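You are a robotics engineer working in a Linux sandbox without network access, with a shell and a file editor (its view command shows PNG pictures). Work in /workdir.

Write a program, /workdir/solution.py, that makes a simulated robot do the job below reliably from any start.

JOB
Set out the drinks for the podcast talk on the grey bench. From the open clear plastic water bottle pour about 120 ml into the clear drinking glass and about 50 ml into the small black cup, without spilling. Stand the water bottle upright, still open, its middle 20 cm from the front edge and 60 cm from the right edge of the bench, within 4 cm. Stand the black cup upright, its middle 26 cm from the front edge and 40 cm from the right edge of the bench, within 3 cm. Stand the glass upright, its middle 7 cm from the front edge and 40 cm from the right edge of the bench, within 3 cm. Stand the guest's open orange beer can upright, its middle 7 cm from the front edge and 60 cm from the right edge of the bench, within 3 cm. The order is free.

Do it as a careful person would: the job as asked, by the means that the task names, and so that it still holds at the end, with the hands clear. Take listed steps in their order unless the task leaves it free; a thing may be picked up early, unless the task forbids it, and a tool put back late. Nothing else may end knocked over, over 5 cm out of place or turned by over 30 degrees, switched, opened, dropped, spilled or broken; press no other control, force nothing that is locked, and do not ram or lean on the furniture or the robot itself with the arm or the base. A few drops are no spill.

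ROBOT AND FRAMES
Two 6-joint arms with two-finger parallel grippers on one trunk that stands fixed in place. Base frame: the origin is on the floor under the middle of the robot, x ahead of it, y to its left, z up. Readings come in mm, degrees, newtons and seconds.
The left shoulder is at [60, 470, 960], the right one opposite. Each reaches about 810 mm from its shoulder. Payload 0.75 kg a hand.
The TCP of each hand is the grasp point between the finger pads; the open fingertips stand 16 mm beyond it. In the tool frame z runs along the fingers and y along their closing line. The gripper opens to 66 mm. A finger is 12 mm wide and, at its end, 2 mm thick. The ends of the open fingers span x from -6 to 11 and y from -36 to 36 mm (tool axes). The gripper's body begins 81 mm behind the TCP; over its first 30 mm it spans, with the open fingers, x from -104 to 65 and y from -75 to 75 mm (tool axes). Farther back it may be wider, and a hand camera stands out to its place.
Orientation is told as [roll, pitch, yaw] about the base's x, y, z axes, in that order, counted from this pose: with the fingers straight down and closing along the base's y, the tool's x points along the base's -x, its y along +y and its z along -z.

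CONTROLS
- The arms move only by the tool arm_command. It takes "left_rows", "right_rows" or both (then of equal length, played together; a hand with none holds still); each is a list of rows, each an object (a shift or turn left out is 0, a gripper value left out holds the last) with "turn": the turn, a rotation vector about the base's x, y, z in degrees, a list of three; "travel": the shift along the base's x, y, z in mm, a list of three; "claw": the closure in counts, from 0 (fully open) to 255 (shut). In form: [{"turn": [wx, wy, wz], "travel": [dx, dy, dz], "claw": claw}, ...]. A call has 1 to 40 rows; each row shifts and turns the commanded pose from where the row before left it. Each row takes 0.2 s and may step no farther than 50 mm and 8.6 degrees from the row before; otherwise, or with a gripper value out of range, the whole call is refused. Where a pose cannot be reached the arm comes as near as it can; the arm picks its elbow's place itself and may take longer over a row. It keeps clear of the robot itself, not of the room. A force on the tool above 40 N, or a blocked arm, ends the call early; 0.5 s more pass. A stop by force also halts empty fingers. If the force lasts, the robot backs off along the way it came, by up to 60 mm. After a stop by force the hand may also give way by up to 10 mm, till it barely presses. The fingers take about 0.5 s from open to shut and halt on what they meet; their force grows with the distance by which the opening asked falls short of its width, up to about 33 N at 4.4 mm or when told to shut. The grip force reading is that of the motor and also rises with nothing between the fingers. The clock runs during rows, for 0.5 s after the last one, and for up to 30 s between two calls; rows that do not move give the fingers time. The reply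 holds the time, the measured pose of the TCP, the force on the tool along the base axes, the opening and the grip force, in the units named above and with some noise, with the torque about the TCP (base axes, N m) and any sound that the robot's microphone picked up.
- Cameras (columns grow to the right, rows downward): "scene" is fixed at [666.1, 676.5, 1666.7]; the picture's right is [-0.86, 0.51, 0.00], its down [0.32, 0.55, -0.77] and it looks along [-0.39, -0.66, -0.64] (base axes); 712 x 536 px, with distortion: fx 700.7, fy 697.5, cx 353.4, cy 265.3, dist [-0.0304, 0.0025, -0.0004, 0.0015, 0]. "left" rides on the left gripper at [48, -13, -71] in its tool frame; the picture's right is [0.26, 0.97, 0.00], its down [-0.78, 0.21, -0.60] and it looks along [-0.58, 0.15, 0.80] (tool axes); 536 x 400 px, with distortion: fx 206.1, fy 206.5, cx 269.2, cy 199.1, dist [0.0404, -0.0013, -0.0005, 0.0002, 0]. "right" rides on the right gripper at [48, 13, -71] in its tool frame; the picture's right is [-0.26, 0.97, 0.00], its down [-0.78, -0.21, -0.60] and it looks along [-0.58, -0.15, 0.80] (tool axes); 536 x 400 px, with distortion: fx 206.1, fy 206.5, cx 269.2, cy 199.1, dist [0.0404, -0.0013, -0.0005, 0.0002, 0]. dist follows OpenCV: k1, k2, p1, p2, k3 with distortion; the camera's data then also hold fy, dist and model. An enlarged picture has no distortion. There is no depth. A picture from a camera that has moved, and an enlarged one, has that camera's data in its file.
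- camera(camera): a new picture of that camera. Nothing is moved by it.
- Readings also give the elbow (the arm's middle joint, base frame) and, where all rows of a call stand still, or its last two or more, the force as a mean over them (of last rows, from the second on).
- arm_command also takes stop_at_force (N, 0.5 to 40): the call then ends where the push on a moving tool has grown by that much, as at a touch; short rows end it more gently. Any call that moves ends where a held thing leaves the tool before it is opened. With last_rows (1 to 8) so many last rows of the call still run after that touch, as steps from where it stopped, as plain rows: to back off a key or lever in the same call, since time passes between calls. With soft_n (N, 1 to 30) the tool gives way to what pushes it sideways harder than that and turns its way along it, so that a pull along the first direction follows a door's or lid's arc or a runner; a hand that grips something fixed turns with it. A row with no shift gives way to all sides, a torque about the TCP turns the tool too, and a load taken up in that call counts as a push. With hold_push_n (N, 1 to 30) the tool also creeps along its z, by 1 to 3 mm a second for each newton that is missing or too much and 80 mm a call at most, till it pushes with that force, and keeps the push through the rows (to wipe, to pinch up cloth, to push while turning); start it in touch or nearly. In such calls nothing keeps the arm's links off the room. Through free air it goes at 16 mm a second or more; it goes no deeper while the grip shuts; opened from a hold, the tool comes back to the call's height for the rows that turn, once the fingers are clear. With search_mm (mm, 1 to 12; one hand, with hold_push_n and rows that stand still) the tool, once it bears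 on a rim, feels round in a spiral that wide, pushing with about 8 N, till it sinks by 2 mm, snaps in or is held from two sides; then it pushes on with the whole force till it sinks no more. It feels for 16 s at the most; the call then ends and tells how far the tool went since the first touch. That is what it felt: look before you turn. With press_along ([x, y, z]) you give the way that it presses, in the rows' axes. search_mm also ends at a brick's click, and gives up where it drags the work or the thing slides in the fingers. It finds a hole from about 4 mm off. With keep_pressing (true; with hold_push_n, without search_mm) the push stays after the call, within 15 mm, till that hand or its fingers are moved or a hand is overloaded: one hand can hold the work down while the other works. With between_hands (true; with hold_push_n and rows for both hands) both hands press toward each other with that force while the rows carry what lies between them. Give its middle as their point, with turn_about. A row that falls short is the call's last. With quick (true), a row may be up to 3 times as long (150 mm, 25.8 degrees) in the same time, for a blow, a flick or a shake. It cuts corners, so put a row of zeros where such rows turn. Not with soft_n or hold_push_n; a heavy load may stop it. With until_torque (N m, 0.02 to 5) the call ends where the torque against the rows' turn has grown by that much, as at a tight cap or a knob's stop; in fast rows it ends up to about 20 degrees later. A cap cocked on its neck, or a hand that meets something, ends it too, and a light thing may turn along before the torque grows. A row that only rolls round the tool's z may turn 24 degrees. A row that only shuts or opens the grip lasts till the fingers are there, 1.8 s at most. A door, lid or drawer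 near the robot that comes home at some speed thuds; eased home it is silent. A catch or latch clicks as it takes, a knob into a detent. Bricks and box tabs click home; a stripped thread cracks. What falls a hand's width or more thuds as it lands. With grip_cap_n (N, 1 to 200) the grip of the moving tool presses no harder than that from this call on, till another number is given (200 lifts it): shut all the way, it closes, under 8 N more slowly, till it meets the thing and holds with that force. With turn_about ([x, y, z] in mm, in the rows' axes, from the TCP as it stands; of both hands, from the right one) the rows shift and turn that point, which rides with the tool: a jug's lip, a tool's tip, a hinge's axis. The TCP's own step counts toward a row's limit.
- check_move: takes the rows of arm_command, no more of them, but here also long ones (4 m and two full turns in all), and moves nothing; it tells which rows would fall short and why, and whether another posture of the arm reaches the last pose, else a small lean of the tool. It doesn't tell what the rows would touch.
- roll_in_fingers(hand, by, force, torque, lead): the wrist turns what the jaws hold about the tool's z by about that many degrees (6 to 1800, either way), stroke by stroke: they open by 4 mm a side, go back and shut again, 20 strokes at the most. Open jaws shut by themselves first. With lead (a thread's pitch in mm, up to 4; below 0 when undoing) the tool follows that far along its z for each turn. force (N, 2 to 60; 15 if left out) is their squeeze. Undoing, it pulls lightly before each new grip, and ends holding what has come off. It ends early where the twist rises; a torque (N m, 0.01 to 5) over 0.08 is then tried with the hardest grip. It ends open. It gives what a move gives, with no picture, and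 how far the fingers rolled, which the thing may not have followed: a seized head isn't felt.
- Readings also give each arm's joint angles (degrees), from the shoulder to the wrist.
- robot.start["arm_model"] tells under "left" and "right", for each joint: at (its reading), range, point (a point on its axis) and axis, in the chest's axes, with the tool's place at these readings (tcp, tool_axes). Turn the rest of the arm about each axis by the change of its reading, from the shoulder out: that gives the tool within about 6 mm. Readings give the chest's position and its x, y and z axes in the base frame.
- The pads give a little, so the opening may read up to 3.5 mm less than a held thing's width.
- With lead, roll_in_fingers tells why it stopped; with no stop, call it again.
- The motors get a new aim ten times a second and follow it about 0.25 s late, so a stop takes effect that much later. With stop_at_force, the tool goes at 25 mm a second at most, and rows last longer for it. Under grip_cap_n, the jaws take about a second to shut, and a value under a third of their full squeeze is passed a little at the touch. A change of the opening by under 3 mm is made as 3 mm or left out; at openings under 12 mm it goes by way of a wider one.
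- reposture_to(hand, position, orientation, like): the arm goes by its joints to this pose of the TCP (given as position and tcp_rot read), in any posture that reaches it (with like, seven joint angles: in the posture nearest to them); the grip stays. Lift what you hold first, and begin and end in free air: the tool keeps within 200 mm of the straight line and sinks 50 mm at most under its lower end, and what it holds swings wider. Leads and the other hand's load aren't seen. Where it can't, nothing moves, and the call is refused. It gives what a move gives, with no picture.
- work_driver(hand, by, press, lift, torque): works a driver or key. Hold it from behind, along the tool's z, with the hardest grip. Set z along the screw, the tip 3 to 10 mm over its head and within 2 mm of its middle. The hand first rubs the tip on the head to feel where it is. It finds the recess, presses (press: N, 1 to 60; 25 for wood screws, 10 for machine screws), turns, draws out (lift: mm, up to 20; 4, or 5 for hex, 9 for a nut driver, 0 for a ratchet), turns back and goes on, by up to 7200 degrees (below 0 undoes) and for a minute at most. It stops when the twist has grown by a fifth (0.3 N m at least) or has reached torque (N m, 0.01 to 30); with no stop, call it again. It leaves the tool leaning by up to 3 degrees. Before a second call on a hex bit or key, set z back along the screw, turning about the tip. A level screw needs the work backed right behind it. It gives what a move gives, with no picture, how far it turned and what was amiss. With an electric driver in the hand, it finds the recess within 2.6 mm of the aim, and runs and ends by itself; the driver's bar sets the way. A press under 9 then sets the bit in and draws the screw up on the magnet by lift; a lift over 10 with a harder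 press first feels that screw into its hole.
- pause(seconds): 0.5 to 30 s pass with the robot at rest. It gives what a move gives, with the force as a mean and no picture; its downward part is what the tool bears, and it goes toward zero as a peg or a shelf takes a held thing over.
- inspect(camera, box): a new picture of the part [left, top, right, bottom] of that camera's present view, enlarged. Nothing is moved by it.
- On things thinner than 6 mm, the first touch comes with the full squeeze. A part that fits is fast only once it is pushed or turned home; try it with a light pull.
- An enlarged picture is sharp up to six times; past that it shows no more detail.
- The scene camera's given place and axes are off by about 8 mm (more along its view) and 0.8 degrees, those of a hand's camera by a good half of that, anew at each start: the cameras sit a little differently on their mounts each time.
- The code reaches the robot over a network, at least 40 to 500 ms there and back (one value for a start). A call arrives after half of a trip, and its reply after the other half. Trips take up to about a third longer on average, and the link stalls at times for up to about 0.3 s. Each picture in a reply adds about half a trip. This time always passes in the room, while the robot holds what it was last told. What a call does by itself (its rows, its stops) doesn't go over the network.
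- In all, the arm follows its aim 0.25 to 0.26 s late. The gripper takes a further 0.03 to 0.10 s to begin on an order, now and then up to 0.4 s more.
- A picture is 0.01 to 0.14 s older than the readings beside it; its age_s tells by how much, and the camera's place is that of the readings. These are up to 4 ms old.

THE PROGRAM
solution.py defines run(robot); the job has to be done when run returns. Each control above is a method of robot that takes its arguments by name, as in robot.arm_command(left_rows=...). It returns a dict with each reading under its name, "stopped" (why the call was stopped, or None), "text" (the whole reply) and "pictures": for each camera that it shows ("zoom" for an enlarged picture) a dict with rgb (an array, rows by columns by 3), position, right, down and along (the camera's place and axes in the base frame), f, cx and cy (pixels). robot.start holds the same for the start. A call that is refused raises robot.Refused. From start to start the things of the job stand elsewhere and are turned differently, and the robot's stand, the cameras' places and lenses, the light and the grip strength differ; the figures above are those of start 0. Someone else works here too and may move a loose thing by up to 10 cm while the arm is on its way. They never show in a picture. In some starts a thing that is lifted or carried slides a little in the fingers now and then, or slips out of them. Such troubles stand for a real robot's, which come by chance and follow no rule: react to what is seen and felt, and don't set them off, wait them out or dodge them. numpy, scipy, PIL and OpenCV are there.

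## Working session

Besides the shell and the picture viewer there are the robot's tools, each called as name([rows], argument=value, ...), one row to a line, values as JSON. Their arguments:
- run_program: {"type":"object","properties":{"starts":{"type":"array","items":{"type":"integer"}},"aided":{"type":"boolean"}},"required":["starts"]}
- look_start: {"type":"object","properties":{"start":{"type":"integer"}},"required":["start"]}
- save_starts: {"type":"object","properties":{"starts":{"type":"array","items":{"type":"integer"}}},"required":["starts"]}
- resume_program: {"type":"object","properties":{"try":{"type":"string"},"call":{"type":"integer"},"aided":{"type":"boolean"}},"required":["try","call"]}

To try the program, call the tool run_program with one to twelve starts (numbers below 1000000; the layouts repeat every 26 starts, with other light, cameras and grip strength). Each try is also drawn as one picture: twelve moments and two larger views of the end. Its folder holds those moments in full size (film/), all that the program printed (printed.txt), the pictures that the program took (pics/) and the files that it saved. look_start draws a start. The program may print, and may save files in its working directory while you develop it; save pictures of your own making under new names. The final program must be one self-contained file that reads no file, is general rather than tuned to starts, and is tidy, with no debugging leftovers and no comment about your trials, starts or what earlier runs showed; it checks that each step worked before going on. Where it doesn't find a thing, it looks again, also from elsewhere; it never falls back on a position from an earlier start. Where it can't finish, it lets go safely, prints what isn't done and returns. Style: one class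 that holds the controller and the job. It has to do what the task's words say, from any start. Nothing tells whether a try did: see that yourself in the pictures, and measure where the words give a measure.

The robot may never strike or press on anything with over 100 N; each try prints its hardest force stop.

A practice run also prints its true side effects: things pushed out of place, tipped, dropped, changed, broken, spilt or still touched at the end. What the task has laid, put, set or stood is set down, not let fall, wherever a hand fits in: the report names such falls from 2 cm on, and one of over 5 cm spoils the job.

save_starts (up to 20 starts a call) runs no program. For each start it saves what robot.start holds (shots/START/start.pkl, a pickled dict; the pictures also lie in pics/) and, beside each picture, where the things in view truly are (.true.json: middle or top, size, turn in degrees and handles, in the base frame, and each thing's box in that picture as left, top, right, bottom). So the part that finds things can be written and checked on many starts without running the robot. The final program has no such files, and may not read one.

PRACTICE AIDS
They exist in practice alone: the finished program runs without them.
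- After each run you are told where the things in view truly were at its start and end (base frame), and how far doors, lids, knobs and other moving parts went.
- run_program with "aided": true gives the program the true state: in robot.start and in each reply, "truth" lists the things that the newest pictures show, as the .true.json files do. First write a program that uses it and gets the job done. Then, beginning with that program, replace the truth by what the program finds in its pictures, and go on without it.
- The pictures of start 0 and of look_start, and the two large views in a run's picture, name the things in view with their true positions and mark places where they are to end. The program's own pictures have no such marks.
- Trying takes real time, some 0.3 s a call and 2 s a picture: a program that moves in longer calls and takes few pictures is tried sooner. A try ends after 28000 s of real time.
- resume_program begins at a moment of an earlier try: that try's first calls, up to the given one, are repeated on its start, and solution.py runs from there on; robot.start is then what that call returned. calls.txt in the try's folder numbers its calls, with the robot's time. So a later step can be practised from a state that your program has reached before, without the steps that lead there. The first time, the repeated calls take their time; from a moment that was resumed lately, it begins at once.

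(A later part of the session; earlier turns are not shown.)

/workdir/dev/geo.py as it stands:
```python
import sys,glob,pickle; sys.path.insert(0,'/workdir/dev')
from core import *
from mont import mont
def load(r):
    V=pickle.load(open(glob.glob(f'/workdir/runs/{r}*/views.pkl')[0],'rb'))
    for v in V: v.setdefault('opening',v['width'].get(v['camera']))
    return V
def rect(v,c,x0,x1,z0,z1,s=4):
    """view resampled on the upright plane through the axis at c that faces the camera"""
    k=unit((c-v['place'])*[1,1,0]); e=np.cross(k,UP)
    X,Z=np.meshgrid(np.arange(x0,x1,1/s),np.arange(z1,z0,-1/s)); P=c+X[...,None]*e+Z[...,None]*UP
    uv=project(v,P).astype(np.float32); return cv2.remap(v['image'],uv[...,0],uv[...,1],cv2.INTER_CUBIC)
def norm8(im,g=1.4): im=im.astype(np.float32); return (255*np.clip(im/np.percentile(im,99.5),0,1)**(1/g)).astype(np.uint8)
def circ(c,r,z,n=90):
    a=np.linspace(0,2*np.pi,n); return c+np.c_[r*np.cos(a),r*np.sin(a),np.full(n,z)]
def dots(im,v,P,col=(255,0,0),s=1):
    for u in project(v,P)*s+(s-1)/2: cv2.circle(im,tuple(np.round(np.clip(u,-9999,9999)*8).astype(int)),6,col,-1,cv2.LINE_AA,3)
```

```bash
cd /workdir && md5sum solution.py && ls && ls runs 2>/dev/null | tail -5; cat dev/lv3.py; cat dev/rep.py
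```

```text
25cfe92ce240a660f2b40526842a4545  solution.py
__pycache__
dev
pics
runs
shots
solution.py
src
start0
059_start6105
060_start6112
060_start6119
060_start6126
060_start6133
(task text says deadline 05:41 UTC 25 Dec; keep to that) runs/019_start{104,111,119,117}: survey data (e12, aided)
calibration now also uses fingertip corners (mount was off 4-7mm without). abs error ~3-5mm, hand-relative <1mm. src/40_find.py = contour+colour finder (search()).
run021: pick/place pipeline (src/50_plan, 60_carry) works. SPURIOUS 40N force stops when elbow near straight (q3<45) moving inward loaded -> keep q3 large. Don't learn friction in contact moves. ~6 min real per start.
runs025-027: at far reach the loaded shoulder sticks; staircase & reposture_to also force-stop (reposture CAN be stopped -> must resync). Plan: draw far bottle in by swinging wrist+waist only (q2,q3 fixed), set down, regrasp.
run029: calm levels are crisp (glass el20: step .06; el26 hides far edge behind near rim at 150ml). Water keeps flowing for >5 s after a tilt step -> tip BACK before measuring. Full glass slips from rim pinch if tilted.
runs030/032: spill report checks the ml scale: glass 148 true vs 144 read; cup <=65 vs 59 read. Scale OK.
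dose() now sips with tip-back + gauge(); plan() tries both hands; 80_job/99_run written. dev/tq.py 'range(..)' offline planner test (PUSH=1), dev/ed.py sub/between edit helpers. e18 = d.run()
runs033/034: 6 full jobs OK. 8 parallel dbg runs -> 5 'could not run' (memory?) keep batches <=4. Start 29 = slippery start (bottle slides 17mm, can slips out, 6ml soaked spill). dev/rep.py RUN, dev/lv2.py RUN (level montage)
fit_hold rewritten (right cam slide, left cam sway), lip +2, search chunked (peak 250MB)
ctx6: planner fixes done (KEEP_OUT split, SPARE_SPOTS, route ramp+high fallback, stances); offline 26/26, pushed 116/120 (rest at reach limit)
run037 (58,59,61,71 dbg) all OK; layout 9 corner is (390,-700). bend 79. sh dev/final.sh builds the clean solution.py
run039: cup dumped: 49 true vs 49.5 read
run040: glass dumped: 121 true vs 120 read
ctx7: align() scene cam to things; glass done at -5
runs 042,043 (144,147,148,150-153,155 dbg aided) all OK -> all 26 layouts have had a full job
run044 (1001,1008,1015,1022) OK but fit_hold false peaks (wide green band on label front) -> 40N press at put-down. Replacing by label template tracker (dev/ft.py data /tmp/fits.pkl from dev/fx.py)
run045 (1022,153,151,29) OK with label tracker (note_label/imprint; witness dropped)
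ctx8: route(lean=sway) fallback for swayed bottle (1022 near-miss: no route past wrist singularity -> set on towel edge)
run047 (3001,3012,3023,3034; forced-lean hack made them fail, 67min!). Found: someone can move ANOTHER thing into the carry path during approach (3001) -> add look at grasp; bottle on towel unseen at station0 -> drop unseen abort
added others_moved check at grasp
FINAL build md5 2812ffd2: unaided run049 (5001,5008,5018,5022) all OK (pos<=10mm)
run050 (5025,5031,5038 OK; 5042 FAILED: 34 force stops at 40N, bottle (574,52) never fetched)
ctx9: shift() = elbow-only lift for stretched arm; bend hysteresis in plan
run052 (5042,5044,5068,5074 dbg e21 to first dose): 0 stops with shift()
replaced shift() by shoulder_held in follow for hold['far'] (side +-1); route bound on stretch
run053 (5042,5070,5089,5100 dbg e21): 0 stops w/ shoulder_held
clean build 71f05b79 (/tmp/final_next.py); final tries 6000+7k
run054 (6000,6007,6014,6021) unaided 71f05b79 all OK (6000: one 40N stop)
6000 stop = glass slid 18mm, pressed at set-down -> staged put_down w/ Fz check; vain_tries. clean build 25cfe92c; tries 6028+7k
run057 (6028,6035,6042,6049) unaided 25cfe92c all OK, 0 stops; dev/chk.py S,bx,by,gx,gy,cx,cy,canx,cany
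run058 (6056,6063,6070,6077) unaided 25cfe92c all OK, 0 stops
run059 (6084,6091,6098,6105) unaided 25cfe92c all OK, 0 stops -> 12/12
"""last gauge zoom of each vessel in clean runs, with the far water edge for the wanted amount +-20% drawn from a fresh fit"""
import sys,json,glob,importlib.util; import numpy as np,cv2
sys.path.insert(0,'/workdir/dev')
from geo import norm8,mont
spec=importlib.util.spec_from_file_location('S',glob.glob(f'/workdir/runs/{sys.argv[1]}*/solution.py')[0]); S=importlib.util.module_from_spec(spec); spec.loader.exec_module(S)
class R0: start={}
ims=[]
for f in sorted(glob.glob(f'/workdir/runs/{sys.argv[1]}*')):
    C=[l.split()[3] for l in open(f+'/calls.txt') if len(l.split())>3]; Z=sorted(glob.glob(f+'/pics/*_zoom.png'))
    I=[k for k,c in enumerate(C) if c=='inspect']; assert len(I)==len(Z),(len(I),len(Z))
    G=[Z[j] for j,k in enumerate(I) if C[k-1]=='pause']; P=[np.array(json.load(open(g[:-3]+'json'))['position']) for g in G]
    last=[g for j,g in enumerate(G) if j==len(G)-1 or np.linalg.norm(P[j]-P[j+1])>20]
    for g in last:
        im=norm8(cv2.imread(g)[...,::-1],1.5)[...,::-1].copy(); cv2.putText(im,f.split('start')[1]+' '+g.split('/')[-1][:3],(4,16),0,.6,(0,255,255),2); ims.append(im)
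mont(ims,'/workdir/dev/m.png',4)
"""short report of dbg runs"""
import sys,glob,re
for f in sorted(glob.glob(f'/workdir/runs/{sys.argv[1]}*/log.txt')):
    print('=====',f.split('/')[-2]); L=open(f).read().split('\n'); out=''
    for i,l in enumerate(L):
        if l.startswith(('STOPPED','TEXT','Trace')): out+='\n  !! '+l[:170]+'\n'
        elif l.startswith('calib'): out+=l[:10]+' '
        elif l.startswith('PICK '): out+='\n'+re.sub(r'\s+',' ',l)[5:]+' '
        elif l.startswith(('PICKED','TRANSP')): out+=l.split()[0][0]+l.split()[1][0]+' '
        elif ' grip ' in l and ' 0 ->' in l: out+='w'+l.split()[5]+' '
        elif l.startswith('   truth'): out+='t'+l.split('tilt ')[1].split()[0]+' '
        elif l.startswith('PUT'):
            m=re.findall(r'-?\d+\.?\d*',l); t=re.findall(r'-?\d+\.?\d*',L[i+1]); out+='PUT(%+.0f,%+.0f) '%(float(t[0])-float(m[0]),float(t[1])-float(m[1]))
        elif l.startswith('POUR'): out+='\n  '+l.split()[1]+': '
        elif ' tip ' in l and 'water' not in l:
            if i+1<len(L) and i+2<len(L) and ' tip ' in L[i+1]: out+=' | '+l.split('-> ')[1].split()[0]+':'
        elif l.startswith('   water'): p=l.split(); out+=' %s(%s)'%(p[-1],p[6].lstrip('0')[:4])
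    print(out)
```

```bash
cd /workdir && sed -n 1,420p solution.py
```

```text
"""Sets out the drinks on the bench: pours water into a glass and a cup and stands
glass, cup, bottle and can on their places.

Lengths are in mm, angles in degrees, volumes in ml, all in the robot's base frame.
"""
import heapq
import itertools

import cv2
import numpy as np
from scipy.spatial.transform import Rotation

# The arms: link lengths, joint ranges, and the signs that turn readings into model angles.
SHOULDER = {"left": np.array([60.0, 470.0, 960.0]), "right": np.array([60.0, -470.0, 960.0])}
UPPER_ARM, FOREARM, HAND, ELBOW_KINK = 305.9, 300.0, 199.7, 11.25
JOINT_RANGE = np.array([[-175, 175], [-104, 70], [2, 178], [-175, 175], [-105, 126], [-175, 175.0]])
JOINT_SIGN = {"right": np.ones(6), "left": np.array([-1, 1, 1, -1, 1, -1.0])}
FINGERS_DOWN = np.diag([-1.0, 1.0, -1.0])
WRIST_TO_TOOL = np.array([[0, 0, 1.0], [0, 1, 0], [-1, 0, 0]])
CAMERA_PLACE = {"left": np.array([48, -13, -71.0]), "right": np.array([48, 13, -71.0])}
CAMERA_AXES = {hand: np.array([[-0.2588 * s, 0.9659, 0.0], [-0.7799, -0.209 * s, -0.59],
                               [-0.57, -0.1527 * s, 0.8074]]).T for hand, s in (("left", -1), ("right", 1))}
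FINGERTIPS = np.array([[8.0, -33.0, 15.0], [8.0, 33.0, 15.0]])
# The hand in its tool frame. A finger's y counts outward from its pad; balls are (x, y, z, radius).
FINGER_CORNERS = np.array([[-4, 0, 16], [9, 0, 16], [-13, 0, -62], [-13, 30, -62], [14, 25, -20], [16, 42, -60.0]])
FINGER_BALLS = np.array([[3, 1, 10, 6], [2, 5, -10, 10], [0, 11, -30, 17], [-12, 14, -55, 16], [12, 14, -55, 16.0]])
HAND_BALLS = np.array([[x, y, -96, 20] for x in (-10, 10) for y in (-58, -29, 0, 29, 58)]
                      + [[50, -10, -78, 17], [50, 10, -78, 17], [-55, 0, -120, 22], [-85, 0, -115, 30],
                         [0, 0, -135, 36], [0, 0, -170, 36], [0, 0, -200, 38.0]])
UP = np.array([0.0, 0.0, 1.0])
BENCH = 915.0
# Boxes that the arms keep out of, from the bench's front right corner: the bench itself,
# the wall beside it, and the strips along its back for the appliances, their handles and the tools.
KEEP_OUT = np.array([[[0, -999, -999], [999, 2500, 6]], [[-999, -999, -999], [999, -10, 999]],
                     [[436, 0, 0], [999, 2500, 330]], [[403, 0, 140], [999, 2500, 250]],
                     [[270, 820, 0], [999, 2500, 85]], [[305, 1060, 0], [999, 2500, 250]]], float)
# Bare spots of the bench, between towel and bottle cap, on which a thing may be stood aside.
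SPARE_SPOTS = [(x, y, 0) for x in range(60, 331, 45) for y in range(400, 781, 45) if x < 200 or y < 680]

# The job: each thing's distance from the front and from the right edge, and the leeway; the drinks.
GOALS = {"glass": (70, 400, 30), "cup": (260, 400, 30), "bottle": (200, 600, 40), "can": (70, 600, 30)}
DRINKS = {"glass": 120.0, "cup": 50.0}

# The things. sure: the likeness that counts as seen; wall: two (radius, height) of the outline;
# rims: circles that show, as (radius, height, degrees to either side of the near point);
# paint: coloured patches, as (colour, radius, lowest, highest, degrees to either side).
THINGS = {
    "glass": {"radius": 38.7, "height": 92, "sure": 0.3, "wall": [(35.2, 5), (38.6, 88)],
              "rims": [(37.4, 92, 180), (37.4, 92, 174), (32.5, 12.5, 180)], "paint": []},
    "cup": {"radius": 31.5, "height": 50, "sure": 0.55, "wall": [(29.2, 4), (31.3, 46)],
            "rims": [(30.4, 50, 180), (29, 0.5, 75)], "paint": [("dark", 30, 10, 42, 55)]},
    "can": {"radius": 32.7, "height": 115, "sure": 0.35, "wall": [(32.7, 15), (32.7, 95)],
            "rims": [(26.3, 115, 180), (32.7, 98.5, 70)], "paint": [("orange", 32.7, 50, 92, 55)]},
    "bottle": {"radius": 32.2, "height": 213, "sure": 0.25, "wall": [(32.2, 65), (32.2, 108)],
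               "rims": [(15.6, 199.3, 120), (32.2, 61.5, 70), (32.2, 111.5, 70)],
               "paint": [("yellow", 15, 199.3, 199.3, 100), ("green", 32.2, 63.5, 63.5, 55)]}}
# Points on the near side of the bottle's label, from the bottle's foot.
LABEL = np.array([[-32.2 * np.cos(angle), 32.2 * np.sin(angle), height + angle]
                  for angle in np.linspace(-0.9, 0.9, 14) for height in range(60, 113, 2)])

# How the things are held. Glass and cup are pinched by the rim, since the jaws don't span them.
# branch: the way the wrist bends; dips: of the fingers; swing: the liked azimuth off the arm's plane;
# opening: of the jaws on the way in; widths: what they may read on the thing; load: its weight in N;
# offsets: the TCP from the foot (ahead, left, up);
# stations: the far look, the near look and the point over the thing, as (back along the fingers, up);
# bend: with a straighter elbow the loaded shoulder sticks, and its friction reads as an overload.
RIM_GRIP = {"hands": ("right", "left"), "branch": 1, "dips": (60, 50, 72, 40), "swing": 0,
            "opening": 30, "widths": (1.5, 12), "stations": [(190, 20), (75, 15), (0, 32)], "bend": 50}
GRIPS = {
    "glass": {**RIM_GRIP, "load": 2.0, "offsets": [(0, -37.4, 84), (0, 37.4, 84)]},
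    "cup": {**RIM_GRIP, "load": 0.3, "offsets": [(0, -30.4, 42), (0, 30.4, 42)]},
    "can": {"hands": ("left", "right"), "branch": 1, "dips": (45, 35, 55), "swing": 0,
            "opening": 66, "widths": (58, 65.5), "load": 3.0, "offsets": [(0, 0, 85)],
            "stations": [(190, 20), (100, 10), (0, 50)], "bend": 55},
    "bottle": {"hands": ("right", "left"), "branch": -1, "dips": (10, 3), "swing": -15,
               "opening": 66, "widths": (50, 64.5), "load": 3.5, "offsets": [(3, 0, 90)],
               "stations": [(190, 90), (100, 55), (0, 72)], "bend": 79}}
LIFT = 32.0

# Insides, as heights and the radii there.
BORES = {"glass": ([12.5, 92], [32.3, 36]), "cup": ([3, 50], [27, 29.4]),
         "bottle": ([2, 10, 135, 150, 170, 190, 212.5], [26, 30.7, 30.7, 26.2, 18.2, 11.8, 10.8])}
# How water shows against a vessel's far wall: the weights of log red, green and blue, the least
# step in that tint, and the angles from above at which it is best seen; the largest sip that the
# vessel takes, and the shortfall that isn't worth another one.
WATER = {"glass": {"tint": (-1, 0, 1), "step": 0.014, "elevations": (20, 16, 24), "sip": 28, "short": 5},
         "cup": {"tint": (0.4, 0.3, 0.3), "step": 0.2, "elevations": (42, 39, 36), "sip": 20, "short": 4}}

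# Postures from which the hand cameras look the bench over; they turn every wrist joint both ways.
SURVEY = {
    "right": [(22, -38, 112, -22, 95, 80), (12, -26, 100, -14, 90, 112), (5, -45, 128, 36, 62, -49),
              (18, -20, 91, 8, 72, -106), (21, 15, 42, 17, 105, -66), (16, -26, 108, 40, 41, 56),
              (30, -22, 105, -42, 50, 110), (53, 1, 67, -5, 89, 58), (45, 5, 62, -25, 75, -45)],
    "left": [(-15, -21, 95, -31, 91, -15), (-32, -38, 118, -18, 55, 22), (-36, -13, 85, -1, 69, 94),
             (-42, 15, 45, -10, 100, 40), (-25, -19, 103, -45, 38, -49), (-50, -30, 115, 45, 42, -110),
             (-57, 10, 55, -1, 85, -38), (-50, 5, 62, 25, 75, 45)]}
REST = np.array([0.0, -22.0, 85.0, 0.0, 85.0, 0.0])


def turn(vector):
    """Rotation matrix of a rotation vector in degrees."""
    return cv2.Rodrigues(np.radians(np.asarray(vector, float)))[0]


def turn_vector(matrix):
    return Rotation.from_matrix(matrix).as_rotvec(degrees=True)


def unit(vector):
    return vector / (np.linalg.norm(vector, axis=-1, keepdims=True) + 1e-12)


def heading(azimuth):
    return np.array([np.cos(np.radians(azimuth)), np.sin(np.radians(azimuth)), 0.0])


def bearing(vector):
    return np.degrees(np.arctan2(vector[1], vector[0]))


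def pointing(azimuth, dip):
    """Tool axes with the fingers along an azimuth, dipped below the level, closing level."""
    return turn([0, 0, azimuth]) @ turn([0, dip - 90, 0]) @ FINGERS_DOWN


def links(hand, q):
    """Elbow, wrist, TCP and tool axes of an arm at the joint angles q."""
    waist = turn([0, 0, q[0]])
    elbow = SHOULDER[hand] + waist @ turn([0, q[1] + ELBOW_KINK, 0])[:, 2] * UPPER_ARM
    forearm = waist @ turn([0, q[1] + q[2] - 90, 0])
    wrist = elbow + forearm[:, 0] * FOREARM
    axes = forearm @ turn([q[3], 0, 0]) @ turn([0, q[4], 0]) @ turn([q[5], 0, 0]) @ WRIST_TO_TOOL
    return elbow, wrist, wrist + axes[:, 2] * HAND, axes


def forward(hand, q):
    return links(hand, q)[2:]


def inverse(hand, place, axes, branch):
    """Joint angles for a tool pose, with the wrist bent the way of branch's sign; None if too far."""
    wrist = place - axes[:, 2] * HAND - SHOULDER[hand]
    cosine = (wrist @ wrist - UPPER_ARM ** 2 - FOREARM ** 2) / (2 * UPPER_ARM * FOREARM)
    if abs(cosine) > 1:
        return None
    bend = np.arccos(cosine)
    rise = (np.arctan2(wrist[2], np.hypot(*wrist[:2]))
            + np.arctan2(FOREARM * np.sin(bend), UPPER_ARM + FOREARM * cosine))
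    q = [bearing(wrist), 90 - np.degrees(rise) - ELBOW_KINK, np.degrees(bend) + ELBOW_KINK]
    rest = (turn([0, 0, q[0]]) @ turn([0, q[1] + q[2] - 90, 0])).T @ axes @ WRIST_TO_TOOL.T
    sign = 1 if branch >= 0 else -1
    return np.r_[q, np.degrees([np.arctan2(sign * rest[1, 0], -sign * rest[2, 0]),
                                sign * np.arccos(np.clip(rest[0, 0], -1, 1)),
                                np.arctan2(sign * rest[0, 1], sign * rest[0, 2])])]


def shoulder_held(hand, q, angle):
    """The posture with the height, bearing and tool axes of q, but with the shoulder at an angle."""
    _, wrist, _, axes = links(hand, q)
    elbow = links(hand, np.r_[q[0], angle, q[2:]])[0]
    rise = wrist[2] - elbow[2]
    wrist = elbow + heading(q[0]) * np.sqrt(FOREARM ** 2 - rise ** 2) + UP * rise
    return inverse(hand, wrist + axes[:, 2] * HAND, axes, q[4])


def joint_room(q):
    """Degrees left before a joint reaches its limit or the wrist is straight."""
    if q is None:
        return -np.inf
    return min((q - JOINT_RANGE[:, 0]).min(), (JOINT_RANGE[:, 1] - q).min(), abs(q[4]) - 5)


def content(name, level):
    """What an upright vessel holds up to a level."""
    heights = np.linspace(BORES[name][0][0], level, 50)
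    return np.pi * np.mean(np.interp(heights, *BORES[name]) ** 2) * (level - heights[0]) / 1000


def retained(tilt):
    """What the bottle can hold at a tilt."""
    heights = np.arange(BORES["bottle"][0][0], BORES["bottle"][0][-1] + 0.1, 0.5)
    radii = np.interp(heights, *BORES["bottle"])
    cosine, sine = np.cos(np.radians(tilt)), np.sin(np.radians(tilt))
    weir = (heights * cosine - radii * sine)[heights > 135].max()
    dry = np.clip((heights * cosine - weir) / (radii * sine + 1e-9), -1, 1)
    return np.sum(radii ** 2 * (np.arccos(dry) - dry * np.sqrt(1 - dry ** 2))) * 0.5 / 1000


def project(view, points):
    """Pixels of base-frame points in a view; points behind the camera land far outside."""
    local = (np.asarray(points, float) - view["place"]) @ view["axes"]
    plane = np.where(local[..., 2:] > 5, local[..., :2] / np.maximum(local[..., 2:], 5), 9.0)
    return view["centre"] + plane * view["focal"]


def sight(view, pixels):
    """Base-frame unit rays through pixels of a view."""
    plane = (np.asarray(pixels, float) - view["centre"]) / view["focal"]
    return unit(np.concatenate([plane, np.ones_like(plane[..., :1])], -1)) @ view["axes"].T


class DrinksJob:
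    """The controller of both arms and the cameras, and the job itself."""

    def __init__(self, robot):
        self.robot = robot
        self.state = robot.start
        self.joint_error = {hand: np.zeros(6) for hand in SHOULDER}
        self.mount_error = {camera: np.zeros(6) for camera in ("left", "right", "scene")}
        self.command = {hand: None for hand in SHOULDER}
        self.friction = {hand: np.zeros((2, 6)) for hand in SHOULDER}
        self.load = {hand: 0.0 for hand in SHOULDER}
        self.touching = False
        self.corner = None
        self.at = {}
        self.hold = None
        self.vain_tries = []
        self.poured = {name: 0.0 for name in DRINKS}
        self.brink = retained(55)

    # ------------------------------------------------------------------ motion

    def read_joints(self, hand):
        """Joint angles as the motors count them, taken from the steadier pose reading."""
        angles = np.delete(self.state[hand + "_joint angles"], 2) * JOINT_SIGN[hand]
        axes = Rotation.from_euler("xyz", self.state[hand + "_tcp_rot"], degrees=True).as_matrix()
        q = inverse(hand, np.array(self.state[hand + "_position"]), axes @ FINGERS_DOWN, angles[4])
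        return q if q is not None and np.abs(q - angles).max() < 1 else angles

    def joints(self, hand):
        return self.read_joints(hand) + self.joint_error[hand]

    def pose(self, hand):
        return forward(hand, self.joints(hand))

    def opening(self, hand):
        return self.state[hand + "_gripper_width"]

    def reposture(self, hand, q):
        """Moves through free air to a posture, which may lie on the wrist's other branch."""
        q = q - self.joint_error[hand]
        place, axes = forward(hand, q)
        self.state = self.robot.reposture_to(
            hand=hand, position=place.tolist(), like=np.insert(q * JOINT_SIGN[hand], 2, 0).tolist(),
            orientation=Rotation.from_matrix(axes @ FINGERS_DOWN).as_euler("xyz", degrees=True).tolist())
        self.command[hand] = q
        if self.state["stopped"]:
            self.command[hand] = self.read_joints(hand)
            raise RuntimeError(f"the {hand} arm was {self.state['stopped']}")

    def lead(self, hand, q):
        """How far each joint's command has to lie from it to move it down (row 0) or up (row 1)."""
        height = forward(hand, q)[0][2]
        lever = np.array([forward(hand, q + step)[0][2] - height for step in np.eye(6) * 0.0573])
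        bare = np.array([[-0.2, -0.75 - 2.8 * abs(lever[1]), -0.5 - 1.1 * abs(lever[2]), -0.2, -0.3, -0.2],
                         [0.2, 0.0, 0.1, 0.4, 0.2, 0.3]])
        weight = self.load[hand] * lever * [0, 0.3, 0.3, 1.5, 1.5, 1.5]
        return bare + weight + 0.4 * np.abs(weight) * [[-1], [1]] + self.friction[hand]

    def send(self, hand, commands, width=None):
        """Plays joint commands, one row each or more where a row would be too long."""
        rows = []
        place, axes = forward(hand, self.command[hand])
        for q in commands:
            next_place, next_axes = forward(hand, q)
            travel, twist = next_place - place, turn_vector(next_axes @ axes.T)
            count = int(max(np.linalg.norm(travel) / 49, np.linalg.norm(twist) / 8.5)) + 1
            row = {"travel": (travel / count).tolist(), "turn": (twist / count).tolist()}
            rows += [row if width is None else {**row, "claw": round(255 * (1 - width / 66))}] * count
            place, axes = next_place, next_axes
        self.command[hand] = commands[-1]
        for first in range(0, len(rows), 40):
            self.state = self.robot.arm_command(**{hand + "_rows": rows[first:first + 40]})
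            if self.state["stopped"] or "out of reach" in self.state["text"]:
                self.reposture(hand, self.joints(hand) + self.lead(hand, self.joints(hand)).mean(0))
                return False
        return True

    def stretched(self, hand):
        """Whether an arm bears a thing so far out that it has to carry it without moving its shoulder."""
        return self.load[hand] > 0 and self.hold["far"] != 0

    def follow(self, hand, postures, width=None):
        """Runs through postures, leading each joint by its sag and friction. False if stopped."""
        start = self.joints(hand)
        if self.stretched(hand):
            postures = [shoulder_held(hand, q, start[1]) for q in postures]
        anchor, way, commands = start, np.zeros(6, int), []
        for q in postures:
            moving = np.abs(q - anchor) > [0.03, 0.12, 0.12, 0.15, 0.12, 0.1]
            way = np.where(moving, np.sign(q - anchor), way).astype(int)
            anchor = np.where(moving, q, anchor)
            down, up = self.lead(hand, q)
            lead = np.where(way > 0, up, np.where(way < 0, down, (up + down) / 2))
            commands.append(q - self.joint_error[hand] + lead)
        if not self.send(hand, commands, width):
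            return False
        miss = np.clip(postures[-1] - self.joints(hand), -1, 1)
        for joint in np.flatnonzero(way * (not self.touching)):
            self.friction[hand][int(way[joint] > 0), joint] += 0.6 * miss[joint]
        self.friction[hand] = np.clip(self.friction[hand], -1, 1)
        return True

    def line(self, hand, start, place, axes, step=30, pivot=np.zeros(3)):
        """Postures along which the tool point pivot runs straight from start to a pose; None if it can't."""
        first_place, first_axes = forward(hand, start)
        twist = turn_vector(axes @ first_axes.T)
        count = int(max(np.linalg.norm(place - first_place) / step, np.linalg.norm(twist) / (2 + step / 8))) + 1
        begin, end = first_place + first_axes @ pivot, place + axes @ pivot
        postures = []
        for share in np.arange(1, count + 1) / count:
            between = turn(twist * share) @ first_axes
            q = inverse(hand, begin + (end - begin) * share - between @ pivot, between, start[4])
            if joint_room(q) < 2 or np.abs(q - (postures or [start])[-1]).max() > 60:
                return None
            postures.append(q)
        return postures

    def move(self, hand, place, axes, step=30, within=None, pivot=np.zeros(3), width=None):
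        """Straight move, step mm a row, corrected until it ends within so many mm. False if stopped."""
        for _ in range(1 if within is None or self.stretched(hand) else 6):
            postures = self.line(hand, self.joints(hand), place, axes, step, pivot)
            if postures is None:
                raise RuntimeError(f"the {hand} arm can't reach {np.round(place)}")
            if not self.follow(hand, postures, width):
                return False
            if within is None or np.linalg.norm((self.pose(hand)[0] - place) * [1, 1, 0.4]) < within:
                break
        return True

    def grip(self, hand, width):
        """Sets the opening; 0 shuts with the whole force."""
        self.send(hand, [self.command[hand]] * 3, width)

    # ----------------------------------------------------------------- cameras

    def photograph(self, camera, box=None):
        """A new view of a camera, or of a box in it; free of distortion, with its true pose."""
        if box is None:
            picture = self.robot.camera(camera=camera)["pictures"][camera]
        else:
            picture = self.robot.inspect(camera=camera, box=[int(v) for v in box])["pictures"]["zoom"]
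        focal = np.array([picture["f"], picture.get("fy", picture["f"])])
        image = np.ascontiguousarray(picture["rgb"])
        if "dist" in picture:
            lens = np.array([[focal[0], 0, picture["cx"]], [0, focal[1], picture["cy"]], [0, 0, 1]])
            maps = cv2.initUndistortRectifyMap(lens, np.asarray(picture["dist"]), None, lens,
                                               image.shape[1::-1], cv2.CV_32FC1)
            image = cv2.remap(image, *maps, cv2.INTER_CUBIC, borderMode=cv2.BORDER_REPLICATE)
        axes = Rotation.from_matrix(np.stack([picture[k] for k in ("right", "down", "along")], 1)).as_matrix()
        view = {"camera": camera, "image": image, "focal": focal,
                "centre": np.array([picture["cx"], picture["cy"]]),
                "read": (np.asarray(picture["position"], float), axes)}
        if camera != "scene":
            view.update(joints=self.read_joints(camera), opening=self.opening(camera))
        self.correct(view)
        return view

    def correct(self, view):
        """Puts a view's camera where the joint and mount errors found so far say it truly was."""
        camera, (place, axes) = view["camera"], view["read"]
        mount = self.mount_error[camera]
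        if camera == "scene":
            view["place"], view["axes"] = place + mount[:3], turn(mount[3:]) @ axes
            return
        read_place, read_axes = forward(camera, view["joints"])
        true_place, true_axes = forward(camera, view["joints"] + self.joint_error[camera])
        view["place"] = true_place + true_axes @ (read_axes.T @ (place - read_place) + mount[:3])
        view["axes"] = true_axes @ turn(mount[3:]) @ read_axes.T @ axes

    def enlarge(self, camera, point, radius):
        """An enlarged view of a ball round a point."""
        picture = self.robot.start["pictures"][camera]
        size = np.array(picture["rgb"].shape[1::-1])
        view = {"focal": picture["f"], "centre": np.array([picture["cx"], picture["cy"]])}
        if camera == "scene":
            view.update(place=picture["position"], axes=np.stack([picture[k] for k in ("right", "down", "along")], 1))
        else:
            tcp, tool = self.pose(camera)
            view.update(place=tcp + tool @ (CAMERA_PLACE[camera] + self.mount_error[camera][:3]),
                        axes=tool @ CAMERA_AXES[camera])
        ray = (point - view["place"]) @ view["axes"]
        half = size * np.clip(radius * view["focal"] * np.linalg.norm(ray) / ray[2] ** 2 / size[1], 1 / 12, 0.5)
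        middle = np.clip(project(view, point), half, size - half)
        return self.photograph(camera, np.round(np.r_[middle - half, middle + half]))

    def looking(self, hand, eye, target, roll=0.0, above=10.0):
        """Tool pose that has the hand's camera at eye and target so many degrees off the fingers' side."""
        ray = unit(np.asarray(target, float) - eye)
        axes = pointing(bearing(ray), np.degrees(np.arcsin(-ray[2])) + 35.2 - above)
        seen = axes @ CAMERA_AXES[hand] @ [0, -np.sin(np.radians(above)), np.cos(np.radians(above))]
        axes = turn(ray * roll) @ Rotation.align_vectors([ray], [seen])[0].as_matrix() @ axes
        return eye - axes @ CAMERA_PLACE[hand], axes

    def unhidden(self, view, margin=1.5):
        """Mask of the pixels that the picture's border and the camera's own fingers leave free."""
        mask = np.zeros(view["image"].shape[:2], np.uint8)
        mask[6:-6, 6:-6] = 1
        hand = view["camera"]
        if hand != "scene":
            tcp, tool = forward(hand, view["joints"] + self.joint_error[hand])
            for side in (-1, 1):
                corners = (FINGER_CORNERS + [0, view["opening"] / 2, 0]) * [1, side, 1]
                corners = corners[:, None] + margin * np.array([[1, 1, 0], [1, -1, 0], [-1, 1, 0], [-1, -1, 0]])
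                outline = project(view, tcp + corners.reshape(-1, 3) @ tool.T).astype(np.int32)
                cv2.fillConvexPoly(mask, cv2.convexHull(outline), 0)
        return mask

    @staticmethod
    def brightness(view):
        """A view's brightness, evened out between dim and bright light."""
        grey = view["image"].astype(np.float32).mean(2) + 2
        return np.clip(255 * (grey / np.percentile(grey, 98)) ** 0.6, 0, 255).astype(np.float32)

    # -------------------------------------------------------- self-calibration

    def landmarks(self, view):
        """Keypoint rays and descriptors, and the end rays of straight edges, in the camera's axes."""
        grey, mask = self.brightness(view).astype(np.uint8), self.unhidden(view, 9)
        own = dict(view, axes=np.eye(3))
```

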